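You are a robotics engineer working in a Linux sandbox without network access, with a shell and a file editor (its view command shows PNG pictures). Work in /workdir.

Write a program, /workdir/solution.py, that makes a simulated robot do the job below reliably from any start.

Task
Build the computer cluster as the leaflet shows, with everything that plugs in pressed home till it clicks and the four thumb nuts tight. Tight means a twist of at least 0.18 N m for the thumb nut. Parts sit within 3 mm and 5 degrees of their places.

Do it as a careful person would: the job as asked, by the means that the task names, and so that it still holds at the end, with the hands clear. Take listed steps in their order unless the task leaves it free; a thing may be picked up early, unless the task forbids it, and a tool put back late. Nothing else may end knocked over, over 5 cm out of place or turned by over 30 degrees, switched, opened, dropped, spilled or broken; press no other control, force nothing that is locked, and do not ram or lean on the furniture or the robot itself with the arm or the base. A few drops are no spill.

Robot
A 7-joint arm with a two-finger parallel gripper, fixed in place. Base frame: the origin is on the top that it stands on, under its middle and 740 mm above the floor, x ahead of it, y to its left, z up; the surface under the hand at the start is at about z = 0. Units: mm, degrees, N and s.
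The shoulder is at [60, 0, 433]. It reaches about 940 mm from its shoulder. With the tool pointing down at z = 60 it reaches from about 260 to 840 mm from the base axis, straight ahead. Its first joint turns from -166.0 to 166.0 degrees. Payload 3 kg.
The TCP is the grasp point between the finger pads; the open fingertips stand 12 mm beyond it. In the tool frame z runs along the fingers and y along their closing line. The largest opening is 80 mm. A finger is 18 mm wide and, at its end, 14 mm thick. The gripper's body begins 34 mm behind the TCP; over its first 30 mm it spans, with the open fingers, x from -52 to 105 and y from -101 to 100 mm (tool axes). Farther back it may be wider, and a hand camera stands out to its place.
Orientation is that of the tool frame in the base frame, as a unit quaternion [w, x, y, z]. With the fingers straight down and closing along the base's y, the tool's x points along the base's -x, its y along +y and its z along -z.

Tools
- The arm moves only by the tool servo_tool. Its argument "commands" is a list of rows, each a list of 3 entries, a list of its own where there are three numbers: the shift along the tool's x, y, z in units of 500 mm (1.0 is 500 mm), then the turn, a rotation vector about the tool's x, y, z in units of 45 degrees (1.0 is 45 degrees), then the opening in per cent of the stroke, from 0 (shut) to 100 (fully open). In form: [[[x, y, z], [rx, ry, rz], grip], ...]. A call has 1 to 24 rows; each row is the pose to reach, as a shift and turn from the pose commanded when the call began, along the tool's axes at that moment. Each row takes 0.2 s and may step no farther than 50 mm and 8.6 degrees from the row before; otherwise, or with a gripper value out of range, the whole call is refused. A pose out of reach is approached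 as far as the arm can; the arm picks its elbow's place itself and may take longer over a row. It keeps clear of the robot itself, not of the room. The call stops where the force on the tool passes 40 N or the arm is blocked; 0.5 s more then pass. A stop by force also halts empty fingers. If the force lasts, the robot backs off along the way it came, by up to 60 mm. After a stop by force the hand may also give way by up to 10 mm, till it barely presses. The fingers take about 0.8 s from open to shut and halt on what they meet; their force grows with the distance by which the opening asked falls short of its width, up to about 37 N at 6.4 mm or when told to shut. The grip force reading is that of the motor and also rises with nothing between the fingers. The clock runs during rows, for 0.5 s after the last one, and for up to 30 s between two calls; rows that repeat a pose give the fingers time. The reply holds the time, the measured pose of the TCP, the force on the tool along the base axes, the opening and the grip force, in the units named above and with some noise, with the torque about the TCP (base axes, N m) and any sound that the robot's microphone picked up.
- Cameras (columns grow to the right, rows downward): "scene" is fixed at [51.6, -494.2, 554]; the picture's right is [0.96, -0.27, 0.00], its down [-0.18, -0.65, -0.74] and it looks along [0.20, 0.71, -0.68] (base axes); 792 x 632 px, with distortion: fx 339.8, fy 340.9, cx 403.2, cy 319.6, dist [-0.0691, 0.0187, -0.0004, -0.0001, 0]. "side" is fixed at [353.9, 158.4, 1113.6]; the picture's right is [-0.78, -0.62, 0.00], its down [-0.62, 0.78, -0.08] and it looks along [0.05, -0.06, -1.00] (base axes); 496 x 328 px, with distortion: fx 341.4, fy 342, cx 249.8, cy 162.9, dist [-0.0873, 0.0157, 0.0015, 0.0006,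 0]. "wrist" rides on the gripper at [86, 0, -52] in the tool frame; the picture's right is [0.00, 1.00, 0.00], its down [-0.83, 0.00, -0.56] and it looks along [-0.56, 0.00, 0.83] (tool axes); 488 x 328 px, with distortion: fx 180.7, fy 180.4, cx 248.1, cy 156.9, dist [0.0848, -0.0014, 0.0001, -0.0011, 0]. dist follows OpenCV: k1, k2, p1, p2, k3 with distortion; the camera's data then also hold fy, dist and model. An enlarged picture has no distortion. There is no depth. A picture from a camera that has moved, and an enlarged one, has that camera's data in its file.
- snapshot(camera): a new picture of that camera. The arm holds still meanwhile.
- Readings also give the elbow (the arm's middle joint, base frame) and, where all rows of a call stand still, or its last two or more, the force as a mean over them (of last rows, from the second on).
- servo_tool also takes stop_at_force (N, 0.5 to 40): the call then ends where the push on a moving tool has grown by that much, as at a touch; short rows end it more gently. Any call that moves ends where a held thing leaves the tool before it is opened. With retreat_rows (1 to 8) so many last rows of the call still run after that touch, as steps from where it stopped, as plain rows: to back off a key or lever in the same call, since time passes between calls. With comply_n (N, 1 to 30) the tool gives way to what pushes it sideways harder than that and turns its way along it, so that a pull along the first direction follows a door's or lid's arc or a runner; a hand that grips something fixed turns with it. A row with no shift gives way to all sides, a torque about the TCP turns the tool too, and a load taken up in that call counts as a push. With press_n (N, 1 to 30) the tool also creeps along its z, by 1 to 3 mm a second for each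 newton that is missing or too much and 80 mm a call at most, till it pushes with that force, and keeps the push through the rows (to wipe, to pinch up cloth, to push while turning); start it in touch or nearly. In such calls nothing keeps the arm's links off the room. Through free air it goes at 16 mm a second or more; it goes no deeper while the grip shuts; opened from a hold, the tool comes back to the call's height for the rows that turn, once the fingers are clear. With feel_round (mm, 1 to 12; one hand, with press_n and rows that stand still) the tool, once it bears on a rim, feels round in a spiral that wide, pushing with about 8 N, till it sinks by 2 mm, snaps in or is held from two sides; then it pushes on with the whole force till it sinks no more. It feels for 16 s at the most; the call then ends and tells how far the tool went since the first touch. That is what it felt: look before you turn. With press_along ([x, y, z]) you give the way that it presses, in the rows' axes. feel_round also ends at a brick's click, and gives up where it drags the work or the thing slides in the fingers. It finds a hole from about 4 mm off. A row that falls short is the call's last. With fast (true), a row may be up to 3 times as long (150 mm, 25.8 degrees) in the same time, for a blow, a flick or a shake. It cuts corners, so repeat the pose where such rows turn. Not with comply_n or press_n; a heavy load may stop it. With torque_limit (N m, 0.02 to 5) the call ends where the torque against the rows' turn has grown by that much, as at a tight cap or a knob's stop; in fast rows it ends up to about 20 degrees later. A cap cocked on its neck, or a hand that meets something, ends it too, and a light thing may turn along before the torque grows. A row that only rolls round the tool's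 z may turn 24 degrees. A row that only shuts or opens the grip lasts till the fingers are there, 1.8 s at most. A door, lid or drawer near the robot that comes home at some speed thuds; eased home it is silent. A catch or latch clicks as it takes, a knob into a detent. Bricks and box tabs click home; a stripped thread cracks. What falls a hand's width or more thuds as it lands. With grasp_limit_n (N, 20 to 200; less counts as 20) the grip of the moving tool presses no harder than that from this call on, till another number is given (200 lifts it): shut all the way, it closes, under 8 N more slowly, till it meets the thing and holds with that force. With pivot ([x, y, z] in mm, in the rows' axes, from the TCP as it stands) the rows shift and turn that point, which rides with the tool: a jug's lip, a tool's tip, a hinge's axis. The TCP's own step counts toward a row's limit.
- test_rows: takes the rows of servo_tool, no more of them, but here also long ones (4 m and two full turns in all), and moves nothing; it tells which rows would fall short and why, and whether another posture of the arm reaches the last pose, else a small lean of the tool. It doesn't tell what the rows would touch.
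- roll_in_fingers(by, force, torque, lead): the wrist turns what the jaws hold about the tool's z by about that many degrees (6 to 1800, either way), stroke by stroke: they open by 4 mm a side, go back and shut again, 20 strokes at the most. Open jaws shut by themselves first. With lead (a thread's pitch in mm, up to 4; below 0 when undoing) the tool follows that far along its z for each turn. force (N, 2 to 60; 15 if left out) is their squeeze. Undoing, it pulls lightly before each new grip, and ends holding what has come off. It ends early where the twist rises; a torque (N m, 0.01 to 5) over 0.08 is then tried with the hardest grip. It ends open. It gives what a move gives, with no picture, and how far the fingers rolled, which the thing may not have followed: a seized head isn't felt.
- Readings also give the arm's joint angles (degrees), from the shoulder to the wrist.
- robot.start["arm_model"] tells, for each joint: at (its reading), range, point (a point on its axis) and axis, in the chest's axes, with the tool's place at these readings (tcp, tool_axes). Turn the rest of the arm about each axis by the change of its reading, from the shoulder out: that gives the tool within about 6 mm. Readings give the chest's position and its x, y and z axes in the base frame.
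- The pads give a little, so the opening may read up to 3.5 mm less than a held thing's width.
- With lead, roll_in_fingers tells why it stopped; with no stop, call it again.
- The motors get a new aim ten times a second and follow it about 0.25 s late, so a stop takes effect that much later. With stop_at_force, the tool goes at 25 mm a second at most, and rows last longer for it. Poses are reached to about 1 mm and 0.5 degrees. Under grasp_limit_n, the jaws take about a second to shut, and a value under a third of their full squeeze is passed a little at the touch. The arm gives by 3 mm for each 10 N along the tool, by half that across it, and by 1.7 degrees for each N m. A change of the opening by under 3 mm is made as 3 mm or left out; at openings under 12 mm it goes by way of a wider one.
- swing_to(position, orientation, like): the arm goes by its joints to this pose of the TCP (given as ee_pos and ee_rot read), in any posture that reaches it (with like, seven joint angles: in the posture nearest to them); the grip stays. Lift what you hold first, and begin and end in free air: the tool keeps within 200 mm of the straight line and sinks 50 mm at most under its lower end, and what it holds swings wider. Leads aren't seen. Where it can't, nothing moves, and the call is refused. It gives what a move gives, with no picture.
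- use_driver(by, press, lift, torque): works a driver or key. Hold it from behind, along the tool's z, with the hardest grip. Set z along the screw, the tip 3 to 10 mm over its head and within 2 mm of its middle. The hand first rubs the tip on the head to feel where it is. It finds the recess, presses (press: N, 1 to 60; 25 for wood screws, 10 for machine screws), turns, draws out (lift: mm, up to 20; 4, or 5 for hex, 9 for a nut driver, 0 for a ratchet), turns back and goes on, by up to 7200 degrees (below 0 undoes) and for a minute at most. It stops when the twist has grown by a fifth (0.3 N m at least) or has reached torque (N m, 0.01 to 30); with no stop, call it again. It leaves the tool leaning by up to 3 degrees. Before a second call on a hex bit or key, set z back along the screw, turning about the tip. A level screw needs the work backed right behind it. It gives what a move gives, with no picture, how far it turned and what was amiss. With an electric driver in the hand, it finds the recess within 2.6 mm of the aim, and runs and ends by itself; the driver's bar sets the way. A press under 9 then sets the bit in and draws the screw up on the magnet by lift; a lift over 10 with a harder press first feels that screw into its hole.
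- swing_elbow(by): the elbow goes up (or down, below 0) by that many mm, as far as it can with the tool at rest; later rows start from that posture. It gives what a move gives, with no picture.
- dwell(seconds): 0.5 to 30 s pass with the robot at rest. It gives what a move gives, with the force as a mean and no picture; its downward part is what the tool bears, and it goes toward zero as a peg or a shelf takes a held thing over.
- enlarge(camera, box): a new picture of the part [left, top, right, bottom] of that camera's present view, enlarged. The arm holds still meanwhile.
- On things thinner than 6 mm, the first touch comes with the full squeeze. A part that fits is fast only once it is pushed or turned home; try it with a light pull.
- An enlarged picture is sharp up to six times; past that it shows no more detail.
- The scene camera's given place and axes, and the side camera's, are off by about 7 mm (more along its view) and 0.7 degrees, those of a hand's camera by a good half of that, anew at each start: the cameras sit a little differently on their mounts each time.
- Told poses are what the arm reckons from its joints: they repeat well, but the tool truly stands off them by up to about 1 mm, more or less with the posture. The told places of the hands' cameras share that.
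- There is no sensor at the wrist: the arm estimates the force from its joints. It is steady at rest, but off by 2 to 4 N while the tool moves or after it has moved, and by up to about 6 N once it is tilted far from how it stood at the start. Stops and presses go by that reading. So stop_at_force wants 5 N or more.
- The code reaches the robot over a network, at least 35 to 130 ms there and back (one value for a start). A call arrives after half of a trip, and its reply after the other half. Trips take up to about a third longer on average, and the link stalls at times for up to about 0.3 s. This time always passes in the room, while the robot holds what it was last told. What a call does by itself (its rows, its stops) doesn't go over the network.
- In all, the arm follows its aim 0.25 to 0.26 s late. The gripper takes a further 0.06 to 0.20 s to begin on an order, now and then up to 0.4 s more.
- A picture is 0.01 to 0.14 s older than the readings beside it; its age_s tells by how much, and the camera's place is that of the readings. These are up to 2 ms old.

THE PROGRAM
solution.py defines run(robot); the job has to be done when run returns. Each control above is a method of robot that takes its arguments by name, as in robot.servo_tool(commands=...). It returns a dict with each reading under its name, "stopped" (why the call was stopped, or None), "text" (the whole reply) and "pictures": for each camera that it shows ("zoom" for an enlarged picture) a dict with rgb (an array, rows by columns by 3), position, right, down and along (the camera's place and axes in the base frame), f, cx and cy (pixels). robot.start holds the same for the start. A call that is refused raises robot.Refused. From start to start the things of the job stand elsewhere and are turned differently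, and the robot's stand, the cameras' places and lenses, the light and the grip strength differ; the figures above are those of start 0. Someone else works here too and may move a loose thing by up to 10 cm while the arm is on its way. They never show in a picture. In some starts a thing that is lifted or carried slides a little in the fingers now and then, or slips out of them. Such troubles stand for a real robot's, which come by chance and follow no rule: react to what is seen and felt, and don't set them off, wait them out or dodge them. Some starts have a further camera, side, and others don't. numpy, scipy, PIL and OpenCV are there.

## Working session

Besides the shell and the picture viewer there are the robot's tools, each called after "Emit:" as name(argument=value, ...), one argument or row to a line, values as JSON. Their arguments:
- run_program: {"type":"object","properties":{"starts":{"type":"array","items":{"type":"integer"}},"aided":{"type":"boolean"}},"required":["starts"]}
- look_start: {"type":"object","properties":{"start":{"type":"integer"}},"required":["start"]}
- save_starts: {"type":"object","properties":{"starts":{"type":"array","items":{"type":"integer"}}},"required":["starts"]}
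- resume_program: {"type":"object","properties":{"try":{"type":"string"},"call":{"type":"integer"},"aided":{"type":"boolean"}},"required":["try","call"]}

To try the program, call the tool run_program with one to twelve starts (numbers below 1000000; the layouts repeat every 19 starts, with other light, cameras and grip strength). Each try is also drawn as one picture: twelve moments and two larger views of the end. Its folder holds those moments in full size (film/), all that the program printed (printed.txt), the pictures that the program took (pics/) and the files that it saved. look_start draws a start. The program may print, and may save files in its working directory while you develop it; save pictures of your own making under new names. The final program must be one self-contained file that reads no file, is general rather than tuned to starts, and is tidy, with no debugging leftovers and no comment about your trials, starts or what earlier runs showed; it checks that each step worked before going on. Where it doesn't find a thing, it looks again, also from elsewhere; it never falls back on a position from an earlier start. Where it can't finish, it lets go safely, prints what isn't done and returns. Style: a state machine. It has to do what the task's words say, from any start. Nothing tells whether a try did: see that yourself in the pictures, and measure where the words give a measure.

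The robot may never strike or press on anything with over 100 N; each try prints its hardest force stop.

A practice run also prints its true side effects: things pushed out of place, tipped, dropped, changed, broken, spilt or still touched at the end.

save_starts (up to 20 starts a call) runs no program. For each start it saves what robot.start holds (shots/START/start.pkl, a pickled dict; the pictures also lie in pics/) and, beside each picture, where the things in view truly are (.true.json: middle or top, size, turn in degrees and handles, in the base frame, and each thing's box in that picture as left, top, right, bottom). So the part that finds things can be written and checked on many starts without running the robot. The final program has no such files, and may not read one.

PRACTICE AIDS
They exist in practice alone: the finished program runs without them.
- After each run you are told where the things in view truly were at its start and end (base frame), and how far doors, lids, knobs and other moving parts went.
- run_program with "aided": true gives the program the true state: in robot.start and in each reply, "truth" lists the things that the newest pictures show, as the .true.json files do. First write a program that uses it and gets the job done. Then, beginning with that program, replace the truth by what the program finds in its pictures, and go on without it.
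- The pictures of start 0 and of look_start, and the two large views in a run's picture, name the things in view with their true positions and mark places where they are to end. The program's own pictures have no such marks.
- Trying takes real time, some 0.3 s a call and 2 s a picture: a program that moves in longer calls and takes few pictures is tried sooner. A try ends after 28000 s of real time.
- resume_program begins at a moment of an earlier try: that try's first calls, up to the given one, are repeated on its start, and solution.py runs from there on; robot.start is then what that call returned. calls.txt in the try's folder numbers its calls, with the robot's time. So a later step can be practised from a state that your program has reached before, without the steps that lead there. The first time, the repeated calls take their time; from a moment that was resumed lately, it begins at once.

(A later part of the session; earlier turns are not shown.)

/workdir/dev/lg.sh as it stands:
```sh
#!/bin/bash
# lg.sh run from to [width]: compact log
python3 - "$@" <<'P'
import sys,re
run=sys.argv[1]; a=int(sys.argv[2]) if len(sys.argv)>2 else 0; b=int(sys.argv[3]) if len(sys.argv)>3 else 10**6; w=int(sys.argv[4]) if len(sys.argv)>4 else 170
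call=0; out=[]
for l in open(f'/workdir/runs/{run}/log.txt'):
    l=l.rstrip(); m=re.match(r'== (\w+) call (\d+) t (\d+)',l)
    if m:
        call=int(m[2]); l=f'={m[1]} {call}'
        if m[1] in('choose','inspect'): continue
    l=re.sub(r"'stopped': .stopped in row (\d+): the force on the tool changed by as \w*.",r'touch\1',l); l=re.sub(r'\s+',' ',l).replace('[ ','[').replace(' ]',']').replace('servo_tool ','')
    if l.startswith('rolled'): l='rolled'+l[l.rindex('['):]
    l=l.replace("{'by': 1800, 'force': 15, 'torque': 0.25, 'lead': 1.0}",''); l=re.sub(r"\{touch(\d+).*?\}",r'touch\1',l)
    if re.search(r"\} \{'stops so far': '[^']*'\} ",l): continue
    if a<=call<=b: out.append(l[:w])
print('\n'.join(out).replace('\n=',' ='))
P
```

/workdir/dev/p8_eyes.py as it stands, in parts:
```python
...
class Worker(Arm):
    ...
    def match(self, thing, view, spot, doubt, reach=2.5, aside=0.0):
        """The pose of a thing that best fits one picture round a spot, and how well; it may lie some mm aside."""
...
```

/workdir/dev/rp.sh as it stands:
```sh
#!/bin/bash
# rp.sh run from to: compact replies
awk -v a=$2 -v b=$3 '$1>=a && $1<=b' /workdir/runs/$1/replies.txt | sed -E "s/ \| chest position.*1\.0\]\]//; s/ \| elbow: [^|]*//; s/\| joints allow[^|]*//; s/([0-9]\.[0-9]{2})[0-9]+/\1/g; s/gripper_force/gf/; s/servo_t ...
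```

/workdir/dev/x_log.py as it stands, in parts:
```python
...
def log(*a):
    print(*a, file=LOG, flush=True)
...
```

```bash
cd /workdir/runs; for s in 1 4 9 11 12 14; do echo "--- $s"; grep "^==" 023_start$s/log.txt | tail -1; grep -c "^PICK" 023_start$s/log.txt; awk '/^==/{c=$4} /FAULT|REFUSED|SLID|EARLY/{print c, substr($0,1,110)}' 023_start$s/log.txt; done
```

```text
--- 1
== recover call 1774 t 2162 wall 3084 cpu 339 277MB
36
191 FAULT the purple is not where it was
274 [27] load blue 0.71 [-0.7  -0.07  3.13] 43.0 SLID
363    REFUSED 364 swing_to {'position': [304.859, 135.941, 124.086], 'orientation': [0.0, 1.0, 0.001, -0.003], 'l
406 [55] load red 0.71 [-0.85  1.62  7.1 ] 43.3 SLID
559    REFUSED 560 swing_to {'position': [303.933, 177.01, 124.112], 'orientation': [0.004, -0.003, 1.0, -0.004], 
648    REFUSED 649 swing_to {'position': [303.501, 96.052, 159.173], 'orientation': [-0.0, 1.0, 0.001, 0.001], 'li
760    REFUSED 761 swing_to {'position': [245.573, 221.838, 168.583], 'orientation': [0.003, -0.0, 1.0, 0.002], 'l
849 [153] load drive 0.83 [1.25 3.93 1.23] 9.4 SLID
852    REFUSED 853 swing_to {'position': [245.437, 182.058, 169.46], 'orientation': [0.003, 0.998, 0.001, -0.055],
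857 [155] load drive 0.75 [ 1.1   2.3  -1.47] 9.4 SLID
865 [156] load drive 0.81 [-1.47  1.33  1.27] 9.4 SLID
873 [159] load drive 0.7 [  5.8   -8.47 -31.27] 9.4 SLID
889 [160] load drive 0.64 [0.95 3.67 5.9 ] 9.4 SLID
896 [161] load drive 0.69 [-7.05  9.65 32.33] 9.4 SLID
901 FAULT the drive is not in the fingers
1088    REFUSED 1089 swing_to {'position': [332.513, 288.654, 132.362], 'orientation': [-0.042, 0.005, 0.998, 0.051
1088    REFUSED 1089 swing_to {'position': [435.348, 351.629, 114.491], 'orientation': [0.13, -0.345, 0.924, 0.1], 
1095 [179] load drive 0.82 [-0.1   1.98  3.1 ] 9.4 SLID
1155 [193] load drive 0.78 [ 0.07  0.2  -4.6 ] 29.4 SLID
1180    REFUSED 1181 swing_to {'position': [376.345, 226.015, 137.638], 'orientation': [0.007, 0.999, 0.0, 0.034], 
1255 [212] load drive 0.94 [-1.13  1.13  0.13] 29.2 SLID
1296 [222] load drive 0.79 [1.67 2.58 1.5 ] 9.4 SLID
1299    REFUSED 1300 swing_to {'position': [245.505, 101.716, 135.592], 'orientation': [0.002, 1.0, 0.001, -0.006],
1379 FAULT the fuse is not in the fingers
1496    REFUSED 1496 swing_to {'position': [259.666, 67.051, 134.381], 'orientation': [-0.0, 0.999, 0.002, -0.048],
1496    REFUSED 1497 swing_to {'position': [259.666, 67.051, 134.381], 'orientation': [-0.0, 0.999, 0.002, -0.048],
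1496    REFUSED 1498 swing_to {'position': [259.666, 67.051, 134.381], 'orientation': [-0.0, 0.999, 0.002, -0.048],
1496    REFUSED 1499 swing_to {'position': [259.666, 67.051, 134.381], 'orientation': [-0.0, 0.999, 0.002, -0.048],
1496 FAULT the arm did not get through
1767 [315] load spacer 0.13 [0. 0. 0.] 13.6 SLID
1770 FAULT the arm did not get through
1771 FAULT the arm did not get through
1772 FAULT the arm did not get through
1773 FAULT the arm did not get through
1774 FAULT the arm did not get through
1774 EARLY STOP
--- 4
== uncover call 747 t 936 wall 1437 cpu 219 837MB
10
17 FAULT the board was not seen well
601 [85] load yellow 0.9 [-0.33  2.88  0.1 ] 11.5 SLID
747 EARLY STOP
--- 9
== release call 1843 t 2305 wall 3767 cpu 285 272MB
36
191 [14] load drive 0.91 [ 0.63  0.07 -2.97] 28.8 SLID
233    REFUSED 235 swing_to {'position': [446.115, 61.275, 160.471], 'orientation': [0.021, 0.999, 0.001, 0.03], '
324 FAULT the blue is not where it was
378 FAULT the arm did not get through
408 [56] load red 0.8 [-0.5   0.37  2.33] 43.1 SLID
455 [67] load red 0.85 [0.7  2.93 2.63] 11.5 SLID
713    REFUSED 714 swing_to {'position': [246.671, 123.285, 165.71], 'orientation': [0.005, 0.999, 0.007, -0.037],
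799    REFUSED 800 swing_to {'position': [247.872, 82.541, 165.626], 'orientation': [-0.002, 0.999, 0.004, -0.039]
892    REFUSED 893 swing_to {'position': [338.435, 82.748, 222.771], 'orientation': [-0.076, 0.989, 0.008, 0.126],
1094 [208] load fuse 0.62 [-13.98  14.9  -26.47] 17.7 SLID
1119    REFUSED 1121 swing_to {'position': [259.017, -33.764, 134.032], 'orientation': [0.0, 1.0, 0.001, -0.027], '
1218    REFUSED 1219 swing_to {'position': [298.758, -28.63, 178.153], 'orientation': [-0.003, 0.71, -0.704, -0.002
1223 [234] load power 0.82 [ 0.8   1.03 -4.33] 37.2 SLID
1311 [252] load spacer 0.7 [ 10.65  -2.08 -25.03] 13.3 SLID
1371    REFUSED 1372 swing_to {'position': [423.734, -109.787, 110.282], 'orientation': [0.029, 0.992, 0.121, -0.00
1371    REFUSED 1372 swing_to {'position': [442.965, -116.481, 95.748], 'orientation': [0.052, 0.973, 0.216, 0.054]
1416    REFUSED 1418 swing_to {'position': [444.882, 149.139, 162.859], 'orientation': [-0.029, 0.973, 0.194, 0.122
1461    REFUSED 1463 swing_to {'position': [226.992, 155.074, 187.237], 'orientation': [-0.04, 0.261, 0.965, 0.008]
1562    REFUSED 1562 swing_to {'position': [435.129, -60.448, 76.993], 'orientation': [0.001, 0.958, -0.283, 0.041]
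1843 EARLY STOP
--- 11
== recover call 1230 t 879 wall 1593 cpu 231 267MB
2
17 FAULT the board was not seen well
94 FAULT the board was not seen well
190 FAULT the board was not seen well
293 FAULT the board was not seen well
370 FAULT the board was not seen well
463 FAULT the board was not seen well
568 FAULT the board was not seen well
645 FAULT the board was not seen well
738 FAULT the board was not seen well
843 FAULT the board was not seen well
920 FAULT the board was not seen well
1225 FAULT the drive is not where it was
1230 EARLY STOP
--- 12
== release call 1945 t 2597 wall 4043 cpu 353 273MB
35
161    REFUSED 162 swing_to {'position': [344.001, 310.831, 108.461], 'orientation': [-0.056, 0.93, 0.354, 0.079],
374    REFUSED 376 swing_to {'position': [375.856, -5.006, 124.234], 'orientation': [-0.0, 1.0, 0.002, -0.0], 'lik
461    REFUSED 462 swing_to {'position': [371.908, 96.44, 124.216], 'orientation': [-0.0, 1.0, 0.005, -0.001], 'li
550    REFUSED 551 swing_to {'position': [409.043, 159.755, 132.515], 'orientation': [0.006, 1.0, 0.002, 0.013], '
691 [121] load drive 0.76 [-0.43  3.18 10.27] 29.1 SLID
709 [126] load drive 0.74 [-0.1   1.23  1.  ] 29.1 SLID
821 [148] load drive 0.67 [  5.8   -5.02 -32.6 ] 9.6 SLID
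837 [149] load drive 0.71 [-0.72  1.4  14.47] 9.6 SLID
855 [154] load drive 0.72 [ 0.4   2.97 12.9 ] 9.6 SLID
855 FAULT the drive did not go in
863 [155] load drive 0.74 [0.4  2.3  3.93] 9.6 SLID
869 [158] load drive 0.67 [  8.35 -10.92 -29.27] 9.6 SLID
885 [161] load drive 0.64 [ 0.13  3.48 11.6 ] 9.6 SLID
896 [164] load drive 0.73 [-1.8   6.4  25.63] 9.6 SLID
907 [165] load drive 0.62 [-0.3   1.8   4.07] 9.6 SLID
913 [166] load drive 0.67 [-1.4   1.83  3.13] 9.6 SLID
1066 [193] load drive 0.8 [0.97 0.77 4.6 ] 29.1 SLID
1142 [208] load drive 0.81 [-1.32  0.82  0.23] 29.1 SLID
1314    REFUSED 1316 swing_to {'position': [258.809, -33.115, 134.057], 'orientation': [-0.001, 0.999, 0.0, -0.049]
1404    REFUSED 1408 swing_to {'position': [473.784, -363.34, 95.25], 'orientation': [0.252, 0.697, 0.631, -0.232],
1423 [267] load power 0.67 [  1.52  -1.45 -11.6 ] 37.4 SLID
1464 FAULT the power did not go in
1472 [277] load power 0.72 [-3.35 -1.47 23.57] 37.4 SLID
1475 FAULT the arm did not get through
1476 FAULT the arm did not get through
1477 FAULT the arm did not get through
1478 FAULT the arm did not get through
1479 FAULT the arm did not get through
1480 FAULT the arm did not get through
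1525 [294] load power 0.64 [ 0.53 -0.33 -4.6 ] 37.4 SLID
1550    REFUSED 1551 swing_to {'position': [297.863, -28.373, 177.47], 'orientation': [0.012, 0.707, 0.707, -0.012]
1641    REFUSED 1641 swing_to {'position': [428.959, -91.218, 109.683], 'orientation': [0.036, 0.998, 0.038, 0.016]
1641    REFUSED 1642 swing_to {'position': [428.959, -91.218, 109.683], 'orientation': [0.036, 0.998, 0.038, 0.016]
1726    REFUSED 1727 swing_to {'position': [233.985, 149.175, 185.896], 'orientation': [-0.041, 0.256, 0.966, 0.012
1763    REFUSED 1764 swing_to {'position': [351.276, 64.362, 160.385], 'orientation': [-0.0, 1.0, -0.006, 0.003], '
1763    REFUSED 1764 swing_to {'position': [372.69, -134.27, 151.985], 'orientation': [0.093, 0.618, 0.78, 0.029], 
1780 FAULT the deck did not go in
1945 EARLY STOP
--- 14
== release call 2054 t 2590 wall 4253 cpu 326 253MB
39
158 [9] load board 0.62 [-1.07  2.3   2.8 ] 12.5 SLID
182    REFUSED 196 swing_to {'position': [374.253, 110.976, 478.0], 'orientation': [0.0, 0.505, 0.863, 0.0], 'like
182    REFUSED 197 swing_to {'position': [374.253, 110.976, 478.0], 'orientation': [0.0, 0.505, 0.863, 0.0], 'like
182    REFUSED 197 swing_to {'position': [387.064, 50.799, 483.013], 'orientation': [0.002, 0.584, 0.812, 0.002], 
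182    REFUSED 198 swing_to {'position': [387.064, 50.799, 483.013], 'orientation': [0.002, 0.584, 0.812, 0.002], 
182 FAULT the arm did not get through
345 [38] load purple 0.84 [-0.28  4.77 -1.47] 11.4 SLID
397 [48] load red 0.72 [-1.47  1.33 -2.4 ] 42.9 SLID
636    REFUSED 637 swing_to {'position': [303.171, 78.32, 123.939], 'orientation': [-0.002, -0.002, 1.0, -0.005], 
775 FAULT the drive is not in the fingers
907 [155] load drive 0.85 [ 2.1  2.3 -4.6] 29.1 SLID
925 [161] load drive 0.77 [0.23 0.27 2.  ] 29.1 SLID
958    REFUSED 959 swing_to {'position': [341.738, 73.071, 223.904], 'orientation': [-0.057, 0.987, 0.004, 0.148],
1146 [210] load fuse 0.77 [-0.93  1.07 -1.4 ] 17.7 SLID
1203 FAULT the fuse is not in the fingers
1326    REFUSED 1329 swing_to {'position': [264.478, -32.365, 133.58], 'orientation': [-0.107, -0.004, 0.994, -0.00
1417    REFUSED 1418 swing_to {'position': [456.951, -65.305, 190.748], 'orientation': [0.008, 0.709, -0.701, 0.074
1458    REFUSED 1460 swing_to {'position': [430.626, -83.069, 162.159], 'orientation': [-0.027, 0.899, -0.43, 0.077
1506    REFUSED 1508 swing_to {'position': [420.385, -119.987, 105.91], 'orientation': [0.085, 0.984, -0.143, 0.066
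1551 [291] load spacer 0.88 [-1.37  1.07  0.4 ] 13.1 SLID
1629 [308] load spacer 0.83 [ 1.3   1.57 -1.  ] 12.9 SLID
1792    REFUSED 1795 swing_to {'position': [334.697, -50.867, 156.593], 'orientation': [-0.001, 0.967, -0.256, -0.0
2054 EARLY STOP
```

```bash
cd /workdir/dev; ./lg.sh 023_start9 1600 1860 150 | cut -c1-200 | head -120
```

```text
=release 1642
opened [2. 1.11 0.51] [-0.3, 0.5, 1.3]
 travel 0 3
 travel 15 2
[312] close nut [542.77 -203.65 8.27] 0.82 moved [0.63 2.62] up [-0.01 -0.02 1. 0.27] =pick 1654
PICK nut 2.9 w25 tcp[0 0 17] -> goal 0° [543. -204. 0.] -0° [233. -49. 81.]
 travel 30 2
[313] glance nut 0.74 [0.36 0.07 0.14] [-0.04 0.03 -0.]
at grip [-0.06 -0.27 1. 0.36 0.29 -0.25]
[314] note nut 0.21 [0.01 0.01 0.01 0. -0.04 0.] 24.2 =lift 1668
[315] load nut 0.95 [0. 0. -0.] 24.2
[316] note nut 0.77 [-0.03 0.28 -0.42 0. 0.06 0.] 24.2 =bring 1671
 travel 0 2 =align 1674
[317] load nut 0.92 [-0. 0. -0.] 24.2
[318] glance deck 0.56 [0.07 -2.13 -0.34] [0.03 -0.01 -0.06]
[319] glance base 0.79 [-0.07 -0.64 -0.01] [0. -0. -0.]
[320] load nut 0.94 [0. 0. 0.] 24.2
[321] glance base 0.62 [0.47 -0.02 -0.01] [0. 0. -0.] =insert 1686
 ! 1690 {'stop_at_force': 6} touch4 [0.7, -1.2, 2.3]
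 standoff [-0.35 0.22 6.34 0.31 0.05 0.16] [0.7, -1.2, 2.3]
 standoff [-0.35 0.22 6.34 0.31 0.05 0.16] [0.7, -1.2, 2.3] =tighten 1690
 standoff [-0.35 0.22 6.34 0.31 0.05 0.16] [0.7, -1.2, 2.3]
stroke 60 61 61 0 -0.02
 standoff [-0.44 0.12 6.34 0.12 -0.08 19.97] [0.8, -0.2, 0.4]
stroke 80 81 141 0 -0.15
 standoff [-0.41 0.11 5.84 0.13 0.15 20.21] [-0.6, 0.6, 0.5]
stroke 80 81 222 0 -0.1
 standoff [-0.61 0.02 5.64 0.12 -0.2 20.08] [2.0, -0.2, 1.1]
stroke 80 81 303 0 -0.12
 standoff [-0.81 0.14 5.54 0.24 0.15 20.21] [0.9, 2.1, 1.8]
stroke 80 80 383 0 -0.06
 standoff [-0.95 0.15 5.44 0.24 -0.08 20.21] [1.3, -2.9, -0.6]
stroke 80 81 464 0 -0.09
 standoff [-0.13 0.22 5.04 0.47 -0.2 19.97] [0.7, -0.3, -0.4]
stroke 80 80 544 0 -0.12
 standoff [-0.41 0.11 4.74 0.12 0.15 19.97] [2.4, 0.0, 1.9]
stroke 80 81 624 0 -0.12
 standoff [-0.44 0.3 4.54 0.13 0.27 20.08] [1.5, -1.2, 0.6]
stroke 80 81 705 0 -0.08
 standoff [-0.57 0.18 4.64 0.01 0.04 19.97] [0.9, 0.4, 0.9]
stroke 80 81 786 0 -0.09
 standoff [-0.43 0.42 3.94 0.47 -0.2 20.1] [1.7, 0.1, 1.1]
stroke 80 81 866 0 -0.01
 standoff [-0.43 0.37 4.54 0.01 0.27 20.08] [1.3, -1.0, 1.4]
stroke 80 81 947 0 -0.14
 standoff [-0.56 0.18 4.34 0.35 -0.08 19.85] [1.0, 0.0, 0.2]
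stroke 80 80 1027 0 -0.15
 standoff [-0.73 0.18 3.94 0.01 0.27 19.85] [1.9, 0.5, 1.0]
stroke 80 80 1108 0 -0.05
 standoff [-0.73 0.09 3.44 0.35 -0.2 19.97] [1.0, 1.0, 1.8]
stroke 80 81 1188 0 -0.06
 standoff [-0.91 0.31 3.64 0.13 0.15 20.21] [0.1, 0.0, -1.1]
stroke 80 81 1269 0 -0.22
 standoff [-1.18 0.05 3.14 0.24 0.03 19.85] [4.7, 0.6, 0.5]
stroke 80 80 1349 0 -0.06
 standoff [-0.06 0.59 2.64 0.36 -0.08 20.08] [2.0, -2.8, 2.8]
stroke 80 80 1429 0 -0.12
 standoff [-0.39 0.43 2.54 0.12 -0.31 19.97] [0.9, -1.0, 1.6]
stroke 80 80 1509 0 -0.12
 standoff [-1.24 0.31 2.44 0.12 0.27 19.97] [1.7, -3.3, 0.9]
stroke 80 80 1589 0 -0.18
 standoff [-1.16 0.62 2.44 0.47 -0.08 19.97] [3.1, -1.8, 1.1]
stroke 80 80 1669 0 -0.09
 standoff [-0.62 0.54 2.24 0.24 0.15 20.08] [2.4, -3.0, 4.4]
stroke 80 80 1749 0 -0.05
 standoff [-0.08 0.85 2.24 0.24 0.03 19.85] [-0.2, -3.4, 1.4]
stroke 80 80 1829 0 -0.15
 standoff [-1.29 0.48 1.34 0.35 0.03 19.85] [3.1, -2.6, 1.7]
stroke 80 80 1909 0 -0.1
 standoff [-1.12 0.75 1.54 0.24 0.15 19.97] [4.2, 0.4, 2.2]
stroke 80 80 1989 0 -0.16
 standoff [-1.3 0.91 1.75 0.47 0.03 20.08] [3.3, -3.6, 1.0]
stroke 80 80 2069 0 -0.15
 standoff [-1.03 1.01 1.25 0.47 0.15 19.97] [1.5, -5.5, 0.3]
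stroke 80 80 2149 0 -0.13
 standoff [-1.33 1.08 0.85 0.36 0.15 20.21] [2.3, -2.5, 1.6]
 ! 1799 {'torque_limit': 0.22} {'stopped': 'stopped in row 4: the torque grew by the amount asked; the c'} [1.1, -0.2, 1.1]
stroke 80 58 2207 0 -0.24
 standoff [-1.01 1.78 0.15 0.36 0.03 22.19] [0.6, -1.4, 4.0]
 ! 1803 {'torque_limit': 0.22} {'stopped': 'stopped in row 2: the torque grew by the amount asked; the c'} [0.2, -0.1, 4.4]
stroke 80 2 2209 1 -0.1
 standoff [-0.96 1.76 0.34 0.24 -0.08 19.85] [1.9, 2.4, 5.6]
 ! 1807 {'torque_limit': 0.22} {'stopped': 'stopped in row 3: the torque grew by the amount asked; the c'} [1.2, -0.5, -1.6]
stroke 80 19 2228 2 -0.2
 standoff [-0.78 2.15 0.95 0.59 -0.08 21.61] [0.4, -3.0, 1.6]
 ! 1811 {'torque_limit': 0.22} {'stopped': 'stopped in row 4: the torque grew by the amount asked; the c'} [1.6, -0.7, 1.0]
stroke 80 34 2262 0 -0.2
 standoff [-1.22 2. 0.75 0.35 -0.19 18.12] [0.1, 0.6, 4.4]
 ! 1815 {'torque_limit': 0.22} {'stopped': 'stopped in row 4: the torque grew by the amount asked; the c'} [-0.9, -1.8, 8.7]
stroke 80 61 2323 0 0.1
 standoff [-0.47 2.34 0.94 0.12 -0.31 17.76] [-1.1, 0.0, 2.6]
stroke 80 80 2403 0 0.06
 standoff [-1.34 2.15 0.14 0.12 -0.42 17.76] [1.8, 1.0, 1.0]
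 ! 1823 {'torque_limit': 0.22} {'stopped': 'stopped in row 2: the torque grew by the amount asked; the c'} [4.1, 1.9, 2.9]
stroke 80 0 2403 1 0.11
 standoff [-1.65 2.08 0.15 0.23 -0.42 17.18] [2.4, 1.5, 5.7]
 ! 1827 {'torque_limit': 0.22} {'stopped': 'stopped in row 2: the torque grew by the amount asked; the c'} [3.0, 0.7, 2.0]
stroke 80 0 2404 2 -0.14
 standoff [-1.84 2.08 0.15 0.23 -0.42 17.07] [2.7, 1.0, 3.7]
 ! 1831 {'torque_limit': 0.22} {'stopped': 'stopped in row 3: the torque grew by the amount asked; the c'} [0.0, -1.0, 0.4]
stroke 80 31 2435 0 -0.1
 standoff [-1.51 2.25 0.24 -0.21 -0.66 25.59] [0.2, 1.4, 0.2]
 ! 1835 {'torque_limit': 0.22} {'stopped': 'stopped in row 2: the torque grew by the amount asked; the c'} [1.5, 2.0, 2.7]
stroke 90 6 2441 1 0.0
 standoff [-0.87 2.33 0.24 -0.34 -0.65 18.93] [1.7, -1.1, 0.2]
 ! 1839 {'torque_limit': 0.22} {'stopped': 'stopped in row 2: the torque grew by the amount asked; the c'} [3.7, 1.6, 4.9]
stroke 80 2 2443 2 0.11
 standoff [-1.07 2.2 0.54 -0.11 -0.65 17.18] [-0.3, -0.9, 2.9]
 ! 1843 {'torque_limit': 0.22} {'stopped': 'stopped in row 2: the torque grew by the amount asked; the c'} [4.5, 0.3, 0.9]
stroke 80 2 2446 3 0.02 =release 1843
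EARLY STOP
```

View /workdir/runs/023_start9/film.png

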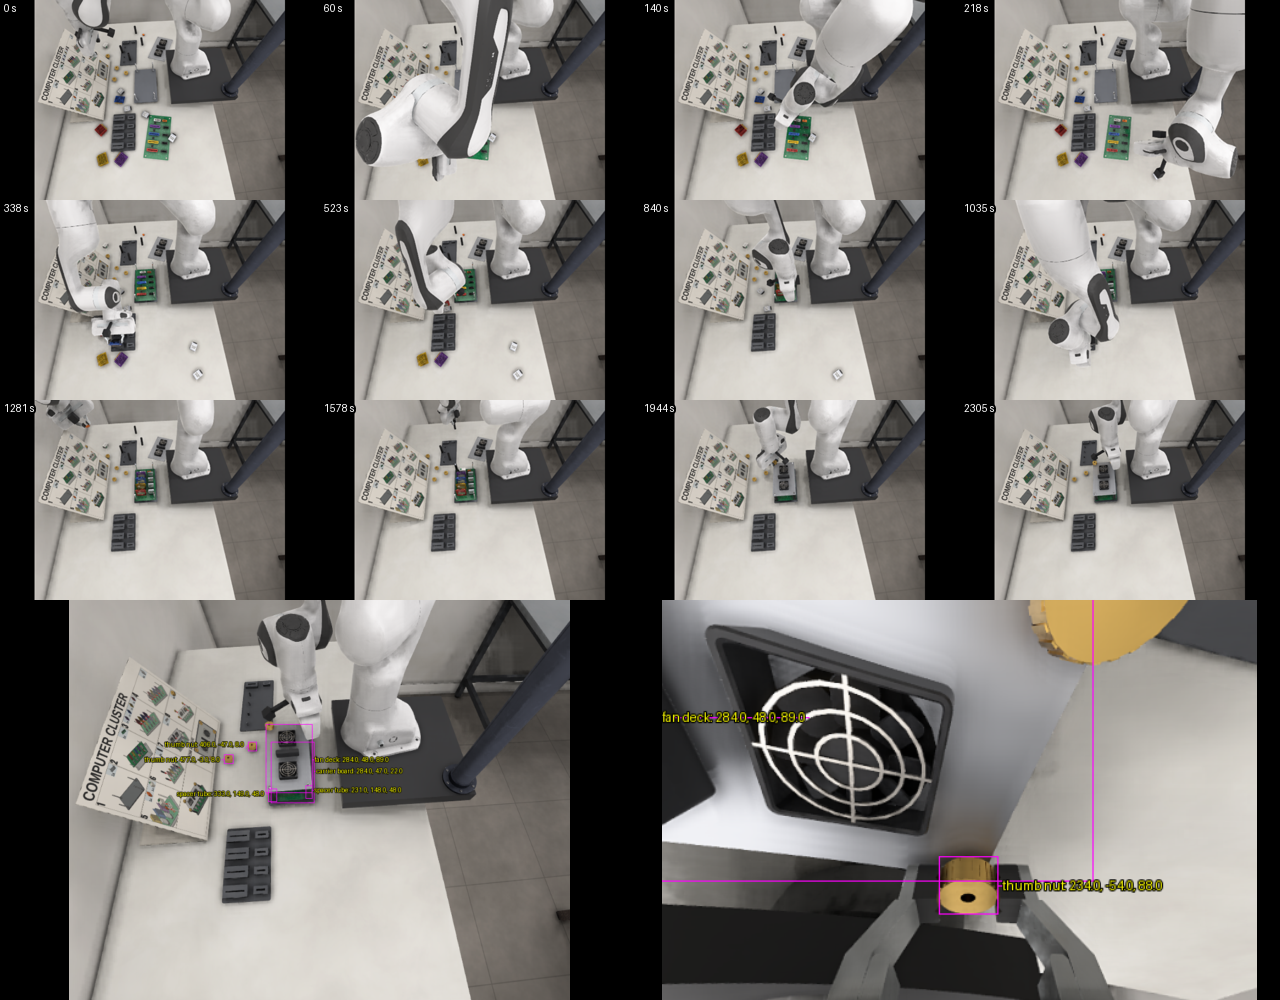

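```bash
cd /workdir/dev; cat > t_wall.py <<'E'
import re,sys,collections
for run in sys.argv[1:]:
    L=[re.match(r'== (\w+) call (\d+) t (\d+) wall (\d+) cpu (\d+)',l) for l in open(f'/workdir/runs/{run}/log.txt')]; L=[(m[1],*map(int,m.groups()[1:])) for m in L if m]
    S=collections.defaultdict(lambda:[0,0,0,0,0])
    for a,b in zip(L,L[1:]):
        s=S[a[0]]; s[0]+=1
        for k in range(1,5): s[k]+=b[k]-a[k]
    print(run,' '.join(f'{k}:{v[0]}x c{v[1]} t{v[2]} w{v[3]} p{v[4]} |' for k,v in sorted(S.items(),key=lambda kv:-kv[1][3]) if v[3]>40))
E
python3 t_wall.py 023_start9 023_start14 023_start1; ./lg.sh 023_start14 1690 2100 150 | grep -v "^ standoff\|^stroke .* 0 -\?0\.[0-9]*$" | cut -c1-170 | head -70
```

```text
023_start9 tighten:2x c214 t316 w794 p6 | align:31x c351 t288 w570 p53 | pick:36x c406 t515 w487 p7 | insert:28x c146 t242 w439 p10 | bring:38x c138 t299 w429 p28 | inspect:34x c267 t337 w367 p33 | take_stock:1x c105 t73 w273 p76 | lift:34x c102 t84 w177 p31 | release:33x c86 t111 w125 p0 | choose:72x c0 t0 w44 p35 |
023_start14 tighten:2x c198 t308 w1003 p7 | align:34x c385 t314 w597 p60 | pick:39x c457 t572 w551 p10 | bring:44x c154 t349 w492 p34 | insert:29x c151 t248 w388 p13 | inspect:35x c268 t363 w370 p35 | take_stock:1x c102 t71 w263 p70 | lift:39x c117 t99 w202 p32 | search_near:4x c94 t86 w140 p18 | release:36x c94 t127 w134 p0 | choose:80x c0 t0 w44 p42 | put_down:8x c15 t36 w41 p0 |
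023_start1 pick:36x c417 t545 w514 p12 | align:30x c324 t271 w512 p46 | bring:48x c160 t331 w463 p36 | inspect:33x c242 t361 w362 p35 | insert:24x c128 t198 w329 p12 | take_stock:1x c104 t77 w274 p72 | lift:35x c105 t96 w169 p31 | release:32x c86 t113 w122 p1 | search_near:3x c77 t66 w102 p20 | search_table:1x c90 t49 w102 p27 | choose:75x c0 t0 w47 p38 | put_down:8x c16 t39 w43 p1 |
=pick 1693
PICK deck 1.5 w14 tcp[0 0 19] -> goal 0° [175. -261. 0.] 0° [284. 51. 78.]
 travel 0 2
[321] glance deck 0.77 [0.19 0.41 0.09] [0.07 0.04 0.05]
at grip [0.41 -0.56 0.69 0.29 0.08 -0.27]
[322] note deck 0.5 [-0.01 0. -0. -0.04 0.14 -0.] 13.9 =lift 1705
[323] load deck 0.98 [0. -0. -0.] 13.9
[324] note deck 0.62 [-0.11 0.01 0.11 -0.18 0.34 -0.11] 13.9 =bring 1708
 travel 0 5 =align 1713
[325] load deck 0.94 [0. 0. 0.] 13.9
[326] glance board 0.77 [-0.55 -0.99 0.1] [0.01 -0. -0.34]
[327] glance base 0.61 [-0.69 0.51 -0.01] [-0.01 -0. 0.07]
[328] load deck 0.94 [-0. -0. 0.] 13.9
[329] glance base 0.66 [-0.05 -0.56 0.04] [-0.01 0.01 -0.01] =insert 1725
opened [0.42 -0.22 -0.66] [-0.9, 1.2, 1.3]
 travel 0 2
 travel 0 1
[330] close nut [385.94 -45.03 8.08] 0.81 moved [0.66 6.01] up [0.02 -0.01 1. 0.08] =pick 1738
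PICK nut 6.1 w25 tcp[2 0 19] -> table 15° [386. -45. 0.] 15° [250. -475. 0.]
 travel 60 1
[331] glance nut 0.57 [0.26 -0.38 -0.1] [-0. 0.13 0.]
at grip [0.05 0.2 -0.42 -0.22 0.31 0.07]
[332] note nut 0.63 [-0.06 -0.01 -0.06 0. 0.01 -0.] 23.9 =lift 1750
[333] load nut 0.94 [-0. 0. 0.] 23.9
[334] note nut 0.7 [-0.37 -0.02 0.04 -0.09 0.33 -0.03] 23.9 =bring 1753
 travel 0 2
[335] load nut 0.45 [0.07 0.57 1.27] 23.8 =put_down 1758 =release 1760
opened [-0.15 -0.18 0.06] [-0.2, 1.8, 0.7]
 travel 0 1
 travel 0 1
[336] close nut [249.49 -476.69 8.22] 0.83 moved [1.68 3.86] up [-0.01 -0.01 1. 0.22]
 travel 0 1
 travel 0 1
 travel 0 1
[337] close in site deck 0.78 [-0.26 0.87 -0.42 -0.16 0.04 0.08] =pick 1777
PICK nut 2.7 w25 tcp[0 0 17] -> goal 0° [249. -477. 0.] 0° [335. -51. 81.]
 travel 0 2
[338] glance nut 0.69 [-0.3 0.25 -0.19] [-0.05 0.18 0.01]
at grip [-0.24 -0.25 0.54 -0.02 -0.07 0.02]
[339] note nut 0.75 [-0.04 0.01 -0.05 0. 0.11 0.] 23.8 =lift 1789
[340] load nut 0.97 [0.17 0.27 0.13] 23.8
[341] note nut 0.74 [-0.12 0.07 0.07 0.03 0.02 0.] 23.8 =bring 1792
 travel 0 4
 REFUSED 1795 swing_to {'position': [334.697, -50.867, 156.593], 'orientation': [-0.001, 0.967, -0.256, -0.003], 'like': [18.539, 20.588, -39.65, 149. =align 1797
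[342] load nut 0.97 [-0. 0. 0.] 23.8
[343] glance deck 0.89 [-0.06 -0.04 -0.05] [0. -0. -0.04]
[344] glance base 0.65 [0.52 -0.09 -0.07] [-0.02 -0.02 -0.09]
[345] load nut 0.96 [0. 0. 0.] 23.8
[346] glance base 0.76 [-0.13 -0.05 0.11] [-0.03 -0.01 0.13] =insert 1809
 ! 1813 {'stop_at_force': 6} touch4 [-2.0, 2.6, -0.3]
 ! 1846 {'torque_limit': 0.22} {'stopped': 'stopped in row 8: the torque grew by the amount asked; the c'} [-2.5, 1.2, 5.3]
 ! 1850 {'torque_limit': 0.22} {'stopped': 'stopped in row 3: the torque grew by the amount asked; the c'} [-2.4, -1.9, 3.4]
 ! 1854 {'torque_limit': 0.22} {'stopped': 'stopped in row 3: the torque grew by the amount asked; the c'} [-0.5, 3.4, 0.1]
stroke 260 16 2201 1 0.04
 ! 1858 {'torque_limit': 0.22} {'stopped': 'stopped in row 3: the torque grew by the amount asked; the c'} [-3.3, 0.2, 0.0]
stroke 260 23 2225 2 -0.11
 ! 1862 {'torque_limit': 0.22} {'stopped': 'stopped in row 2: the torque grew by the amount asked; the c'} [0.0, 2.3, 0.6]
stroke 260 1 2225 3 0.32 =release 1862
opened [-0.57 0.32 -0.42] [0.9, -0.1, 0.6]
 travel 0 3
 travel 0 1
[347] close nut [547.12 -303.83 8.24] 0.82 moved [0.85 6.22] up [-0.03 0. 1. 0.24] =pick 1872
PICK nut 2.3 w25 tcp[0 0 17] -> goal 0° [547. -304. 0.] 0° [233. -52. 80.]
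 travel 0 1
[348] glance nut 0.61 [0.29 -0.16 -0.17] [-0.01 0.03 0.]
at grip [-0.29 0.45 0.37 0.25 0.29 -0.01]
[349] note nut 0.33 [-0.04 -0. -0.08 -0. -0.16 -0.] 24.1 =lift 1883
[350] load nut 0.92 [0. 0. -0.] 24.1
[351] note nut 0.66 [-0.6 -0.04 0.1 0.18 0.49 0.] 24.1 =bring 1886
 travel 0 3 =align 1889
```

```bash
cd /workdir/dev; for s in 12 14; do grep -n "hardest at 40" /workdir/runs/023_start$s/replies.txt | head -1 | cut -c1-100; done; grep -h "glance base\|glance board\|close base\|close in site" /workdir/runs/023_start14/log.txt | awk '{gsub(/\[|\]/," "); if (($5>1.2||$5<-1.2||$6>1.2||$6<-1.2) || $4<0.5) print}' | cut -c1-120 | head -30
```

```text
662:662 servo_tool {'press_n': 26, 'press_along': [-0.0067750007843150484, 0.0019522400482446741, 0.
1973:1973 servo_tool {} [0. 0. 0.] time: 2474.3 | ee_pos: [231.0, -49.7, 100.3] | ee_rot: [-0.002, 0
 2  close base  282.31  50.2   44.82  0.64 moved  0.83 0.26  up  -0.    0.    1.   -0.43 
 33  close in site board 0.82  -0.02 -0.94 -0.4  -0.04 -0.06  0.06 
 163  close in site drive 0.53  -1.39  0.22  1.73  2.11  0.54 -1.45 
 299  glance board 0.59   4.36 -3.07  0.27   -0.02 -0.02 -0.73 
 337  close in site deck 0.78  -0.26  0.87 -0.42 -0.16  0.04  0.08 
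```

```bash
cd /workdir/dev; ./lg.sh 023_start14 1900 2100 110 | grep -v "^ standoff.*XX" | sed -E "s/\{'torque_limit.*//" | awk 'NR>30' | cut -c1-120 | head -120 | tail -75; ./rp.sh 023_start14 1970 1976 300; ./rp.sh 023_start12 659 664 300
```

```text
 standoff [-0.15 -2.09 3.74 0.07 0.04 20.16] [-2.9, 8.7, 0.8]
stroke 80 80 1096 0 0.0
 standoff [-0.25 -1.7 3.14 0.07 0.18 9.98] [-1.9, 7.3, 0.4]
stroke 70 70 1165 0 0.12
 standoff [0.05 -2.27 3.94 -0.16 0.18 10.1] [-1.3, 8.3, 1.2]
stroke 70 70 1235 0 0.09
 standoff [-0.38 -2.5 3.44 -0.27 0.29 10.21] [-1.7, 8.6, -0.6]
stroke 70 70 1306 0 0.03
 ! 1973 {} {'stopped': 'stopped in row 1: the force on the tool passed its limit at '} [-1.6, -0.5, 1.0]
 standoff [0.46 -1.81 3.04 -0.27 0.18 10.1] [-1.6, -0.5, 1.0]
stroke 70 70 1376 0 0.03
 standoff [0.45 -3.84 2.74 -0.39 0.18 10.21] [-4.6, 7.0, -0.9]
stroke 70 70 1446 0 0.04
 standoff [-0.11 -4.51 2.53 -0.62 0.41 10.21] [-1.0, 8.7, 0.9]
stroke 70 70 1516 0 -0.11
 standoff [0.55 -4.51 2.43 -0.62 0.52 10.68] [-0.4, 12.0, 0.6]
stroke 70 70 1586 0 0.16
 standoff [0.45 -3.9 2.44 -0.27 0.18 9.87] [-3.1, 9.4, 0.0]
stroke 70 70 1656 0 0.01
 standoff [0.39 -4.3 1.84 -0.62 0.06 10.21] [-0.9, 10.3, -0.3]
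stroke 70 70 1726 0 0.11
 standoff [-0.34 -4.44 1.43 -0.73 0.52 10.21] [-0.7, 11.9, 0.0]
stroke 70 70 1796 0 0.05
 standoff [0.46 -3.78 1.64 -0.5 0.52 10.79] [-2.2, 8.0, 1.0]
stroke 70 70 1866 0 0.08
 standoff [0.69 -3.91 1.34 -0.62 0.41 10.21] [-1.8, 7.6, 0.5]
stroke 70 70 1936 0 -0.04
 standoff [0.42 -4.27 1.84 -0.5 0.29 10.21] [-3.4, 12.5, 3.9]
 ! 2010 
stroke 70 54 1990 0 -0.01
 standoff [2.62 -2.03 1.14 -0.39 -0.07 16.9] [-2.2, 9.0, 0.6]
stroke 70 70 2060 0 0.07
 standoff [3.45 -0.43 0.75 -0.04 -0.18 16.45] [-2.8, 7.0, 1.1]
stroke 70 70 2130 0 -0.01
 standoff [2.76 -0.36 0.95 -0.5 -0.18 16.56] [0.3, 6.1, 0.8]
stroke 70 70 2200 0 0.19
 standoff [3.25 -0.33 0.35 -0.04 -0.19 16.79] [-2.3, 4.4, 1.4]
 ! 2026 
stroke 70 4 2203 1 0.24
 standoff [3.36 -0.14 0.25 -0.04 -0.18 13.21] [-1.7, 1.1, 1.4]
 ! 2030 
stroke 70 17 2221 2 0.06
 standoff [3.96 0.03 -0.05 -0.16 -0.18 16.09] [-2.4, 4.5, -0.5]
 ! 2034 
stroke 70 59 2280 0 0.09
 standoff [5.94 1.45 0.46 0.3 -0.19 17.37] [-1.5, 2.3, 0.6]
stroke 80 80 2360 0 0.04
 standoff [5.84 1.79 0.06 0.42 -0.19 17.37] [-1.7, 2.4, 0.6]
stroke 80 80 2441 0 -0.06
 standoff [5.68 2.06 -0.34 0.3 -0.3 17.03] [-0.7, 1.6, 2.3]
 ! 2046 
stroke 80 0 2441 1 0.03
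 standoff [6.08 2.23 -0.44 0.18 -0.3 16.79] [0.9, -0.8, -0.1]
 ! 2050 
stroke 70 1 2441 2 -0.02
 standoff [6.36 1.97 -0.64 -0.05 -0.53 16.2] [-1.7, 0.5, 0.3]
 ! 2054 
stroke 70 2 2443 3 0.01 =release 2054
EARLY STOP
1970 {'torque_limit': 0.22} [0.   0.   0.19] time: 2469.8 ee_pos: [227.4, -53.6, 100.6] force: [-7.2, -6.2, 0.6] torque: [-0.2, 0.03, 0.03] grip_width: 23.6 gf: 41.0 q: [9.1, 21.7, -9.2, 163.6, 147.3, 6.0, 92.8]
1971 {} [0. 0. 0.] time: 2471.8 ee_pos: [227.4, -53.6, 100.6] force: [2.1, 0.4, 0.9] mean force: [2.08, 0.24, 1.09] torque: [-0.17, 0.18, -0.09] grip_width: 32.7 gf: 0.0 q: [9.1, 21.8, -9.1, 163.5, 147.3, 5.9, 92.9]
1972 {} [0. 0. 0.] time: 2473.2 ee_pos: [231.0, -50.3, 100.4] force: [-0.8, 1.3, -1.0] torque: [-0.09, -0.22, -0.06] grip_width: 32.9 gf: 0.7 q: [33.3, 22.8, -23.7, 167.2, 132.9, 12.5, 46.9]
1973 {} [0. 0. 0.] time: 2474.3 ee_pos: [231.0, -49.7, 100.3] force: [-1.6, -0.5, 1.0] mean force: [-2.11, 5.75, 1.71] torque: [-0.04, -0.27, 0.0] grip_width: 27.6 gf: 0.1 q: [33.2, 22.8, -23.5, 167.2, 133.1, 12.5, 47.2]| stops so far: 1, the hardest at 40 N stopped in row 1: the force on the tool p
1974 {'torque_limit': 0.22} [0.   0.   0.19] time: 2475.9 ee_pos: [227.5, -51.9, 100.3] force: [-7.9, -9.5, -0.2] torque: [-0.15, -0.12, 0.03] grip_width: 23.8 gf: 40.7 q: [8.9, 21.7, -8.6, 163.6, 146.8, 6.0, 93.8]| stops so far: 1, the hardest at 40 N
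1975 {} [0. 0. 0.] time: 2477.5 ee_pos: [227.5, -52.0, 100.2] force: [-0.3, -0.5, 0.2] mean force: [-0.42, -0.55, 0.17] torque: [-0.09, -0.12, 0.05] grip_width: 32.7 gf: 0.1 q: [9.0, 21.7, -8.7, 163.6, 147.0, 6.0, 93.8]| stops so far: 1, the hardest at 40 N
1976 {} [0. 0. 0.] time: 2478.9 ee_pos: [231.1, -49.4, 100.1] force: [-2.4, 0.0, 0.3] torque: [-0.15, -0.51, -0.11] grip_width: 32.7 gf: 0.2 q: [33.1, 22.8, -23.4, 167.2, 133.0, 12.5, 47.0]| stops so far: 1, the hardest at 40 N
659 {'stop_at_force': 10} [-0.34  0.45  0.26] time: 806.7 ee_pos: [247.9, 123.1, 65.8] force: [0.7, 0.2, -3.0] torque: [0.18, 0.06, -0.15] grip_width: 9.6 gf: 22.8 q: [56.0, 31.0, -7.8, 153.6, 145.5, 6.3, 83.9]
660 {'stop_at_force': 10} [ 0.47  0.34 -0.73] time: 807.7 ee_pos: [248.2, 122.1, 66.6] force: [0.9, 1.0, -3.0] torque: [0.06, 0.16, -0.11] grip_width: 9.6 gf: 22.6 q: [55.8, 30.8, -7.8, 153.7, 145.3, 6.2, 83.8]
661 {'stop_at_force': 6} [ 0.04 -0.63  8.07] time: 809.2 ee_pos: [248.7, 122.3, 62.9] force: [-0.9, 0.4, -0.6] torque: [0.2, -0.02, -0.23] grip_width: 9.6 gf: 22.9 q: [56.1, 31.7, -8.0, 153.3, 145.5, 6.7, 83.7]| stopped in row 5: the force on the tool changed by as much as was asked; 
662 {'press_n': 26, 'press_along': [-0.00, 0.00, 0.99]} [0. 0. 0.] time: 812.6 ee_pos: [248.2, 122.7, 55.3] force: [1.4, -0.9, -4.6] mean force: [-3.82, 0.93, 20.7] torque: [0.01, 0.15, -0.07] grip_width: 9.6 gf: 23.3 q: [54.4, 33.2, -6.8, 152.4, 144.6, 7.1, 84.5]| heard: snap stops so far: 1, the h
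663 {} [0. 0. 0.] time: 814.3 ee_pos: [248.4, 122.7, 55.2] force: [0.2, -0.3, -2.0] mean force: [0.2, -0.58, -1.41] torque: [0.11, 0.11, -0.11] grip_width: 13.8 gf: 0.1 q: [54.5, 33.3, -6.9, 152.3, 144.7, 7.0, 84.5]| stops so far: 1, the hardest at 40 N
664 {} [ -0.   0. -56.] time: 815.7 ee_pos: [248.8, 121.9, 111.6] force: [0.1, -0.8, -2.4] torque: [0.08, -0.02, -0.09] grip_width: 13.8 gf: 0.0 q: [42.8, 20.5, 4.5, 157.8, 137.9, -2.1, 89.8]| stops so far: 1, the hardest at 40 N
```

```bash
cd /workdir/runs; grep -l roll_in */replies.txt */printed.txt */calls.txt 2>/dev/null | head; for f in $(grep -l roll_in */replies.txt); do echo $f; grep roll_in $f | sed -E "s/ \| chest position.*1\.0\]\]//; s/ \| elbow: [^|]*//; s/ee_rot[^|]*\| //" | cut -c1-560 | head -8; done; python3 - <<'E'
import pickle
s=pickle.load(open('/workdir/shots/0/start.pkl','rb')); print(s['arm_model']['range'])
E
```

```text
014_start12/replies.txt
014_start4/replies.txt
014_start12/calls.txt
014_start4/calls.txt
015_start4/calls.txt
014_start12/replies.txt
453 roll_in_fingers {'by': 1800, 'force': 15, 'torque': 0.25, 'lead': 1.0}  time: 587.1 | ee_pos: [333.9, -53.4, 104.2] | force: [-0.2, -1.0, -1.9] | mean force: [-0.2, -0.92, -1.85] | torque: [0.21, -0.08, 0.14] | grip_width: 0.0 | gripper_force: 9.6 | joint angles: [-10.3, 26.9, -9.8, 145.3, -147.9, -9.5, -20.1]| heard: thud | stops so far: 3, the hardest at 40 N | fingers rolled: 120.0 | strokes: 2 | stopped: the grip shut on nothing
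537 roll_in_fingers {'by': 1800, 'force': 15, 'torque': 0.25, 'lead': 1.0}  time: 684.2 | ee_pos: [234.9, -57.7, 107.0] | force: [-0.4, -0.9, -2.5] | mean force: [-0.94, -0.76, -2.39] | torque: [0.14, -0.02, -0.15] | grip_width: 24.0 | gripper_force: 22.6 | joint angles: [-39.6, 20.1, 5.9, 162.5, -148.9, 3.5, -184.5]| stops so far: 3, the hardest at 40 N | fingers rolled: 0.0 | strokes: 0 | stopped: the wrist has no room to roll
605 roll_in_fingers {'by': 1800, 'force': 15, 'torque': 0.25, 'lead': 1.0}  time: 781.8 | ee_pos: [332.6, 145.2, 105.2] | force: [-0.5, -0.2, -2.0] | mean force: [-0.58, -0.19, -2.03] | torque: [0.04, -0.2, 0.08] | grip_width: 0.0 | gripper_force: 9.1 | joint angles: [25.3, 19.5, 1.6, 167.1, -1.7, -6.6, -20.4]| stops so far: 3, the hardest at 40 N | fingers rolled: 220.0 | strokes: 2 | stopped: the grip shut on nothing
680 roll_in_fingers {'by': 1800, 'force': 15, 'torque': 0.25, 'lead': 1.0}  time: 888.6 | ee_pos: [232.4, 143.5, 106.4] | force: [-0.5, -1.1, -0.1] | mean force: [-0.38, -1.67, 0.34] | torque: [-0.02, -0.06, -0.24] | grip_width: 16.6 | gripper_force: 19.0 | joint angles: [20.8, 20.6, 1.6, 160.0, -128.4, 1.7, -48.5]| stops so far: 4, the hardest at 40 N | fingers rolled: 160.0 | strokes: 2 | stopped: the grip shut on nothing
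014_start4/replies.txt
517 roll_in_fingers {'by': 1800, 'force': 15, 'torque': 0.25, 'lead': 1.0}  time: 699.1 | ee_pos: [333.4, 248.7, 99.8] | force: [0.1, -0.9, -1.5] | mean force: [0.19, -0.82, -1.44] | torque: [0.18, 0.1, -0.02] | grip_width: 38.7 | gripper_force: 0.0 | joint angles: [64.7, 25.1, -10.7, 152.0, 56.0, 6.0, 109.5]| fingers rolled: 1100.0 | strokes: 7
518 roll_in_fingers {'by': 1800, 'force': 15, 'torque': 0.25, 'lead': 1.0}  time: 760.7 | ee_pos: [332.3, 247.6, 97.2] | force: [1.1, -1.9, -0.8] | mean force: [1.09, -1.81, -0.83] | torque: [0.06, 0.32, 0.1] | grip_width: 38.7 | gripper_force: 0.1 | joint angles: [61.5, 25.3, -7.6, 151.8, 58.7, 4.9, 107.3]| fingers rolled: 900.0 | strokes: 6
519 roll_in_fingers {'by': 1800, 'force': 15, 'torque': 0.25, 'lead': 1.0}  time: 801.4 | ee_pos: [332.0, 247.9, 96.7] | force: [0.0, -0.1, -0.6] | mean force: [-0.06, -0.02, -0.61] | torque: [0.05, 0.06, -0.01] | grip_width: 38.9 | gripper_force: 0.1 | joint angles: [39.1, 23.8, 1.5, 157.0, -5.2, -0.8, -1.6]| fingers rolled: 184.0 | strokes: 5 | stopped: the twist at the wrist rose to the torque asked for
564 roll_in_fingers {'by': 1800, 'force': 15, 'torque': 0.25, 'lead': 1.0}  time: 936.6 | ee_pos: [231.2, 248.9, 103.5] | force: [1.2, -0.5, -0.4] | mean force: [1.11, -0.52, -0.41] | torque: [0.14, 0.4, -0.04] | grip_width: 80.0 | gripper_force: 0.1 | joint angles: [16.9, 23.8, 20.1, 157.2, -89.1, 8.4, 76.0]| fingers rolled: 940.0 | strokes: 6
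565 roll_in_fingers {'by': 1800, 'force': 15, 'torque': 0.25, 'lead': 1.0}  time: 999.2 | ee_pos: [231.0, 248.5, 103.3] | force: [0.3, -2.0, -1.4] | mean force: [0.27, -2.02, -1.42] | torque: [0.22, 0.22, -0.06] | grip_width: 57.4 | gripper_force: 0.1 | joint angles: [18.8, 23.4, 18.8, 157.5, -86.4, 8.4, 94.6]| fingers rolled: 428.0 | strokes: 6
566 roll_in_fingers {'by': 1800, 'force': 15, 'torque': 0.25, 'lead': 1.0}  time: 1061.2 | ee_pos: [230.4, 253.5, 100.5] | force: [0.3, -0.4, -0.1] | mean force: [0.63, -0.71, -0.47] | torque: [0.0, 0.09, -0.04] | grip_width: 79.7 | gripper_force: 0.0 | joint angles: [17.6, 24.5, 20.3, 156.9, -85.0, 8.8, 92.9]| fingers rolled: 540.0 | strokes: 4
567 roll_in_fingers {'by': 1800, 'force': 15, 'torque': 0.25, 'lead': 1.0}  time: 1123.7 | ee_pos: [227.5, 253.3, 100.2] | force: [1.5, -0.8, -0.5] | mean force: [1.62, -0.85, -0.49] | torque: [-0.03, 0.27, -0.01] | grip_width: 80.0 | gripper_force: 0.1 | joint angles: [55.7, 20.7, 1.6, 167.3, 3.3, -7.5, 31.3]| fingers rolled: 366.0 | strokes: 5 | stopped: the twist at the wrist rose to the torque asked for
607 roll_in_fingers {'by': 1800, 'force': 15, 'torque': 0.25, 'lead': 1.0}  time: 1210.0 | ee_pos: [327.5, 445.7, 109.1] | force: [0.1, -0.7, -0.9] | mean force: [0.09, -0.61, -0.92] | torque: [0.13, 0.19, 0.07] | grip_width: 0.0 | gripper_force: 23.2 | joint angles: [43.7, 33.1, 12.5, 129.4, -23.5, 19.7, -22.7]| fingers rolled: 530.0 | strokes: 4 | stopped: the grip shut on nothing
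[[-164.0, 164.0], [-99.0, 99.0], [-164.0, 164.0], [6.0, 174.0], [-164.0, 164.0], [-33.0, 179.0], [-209.0, 119.0]]
```

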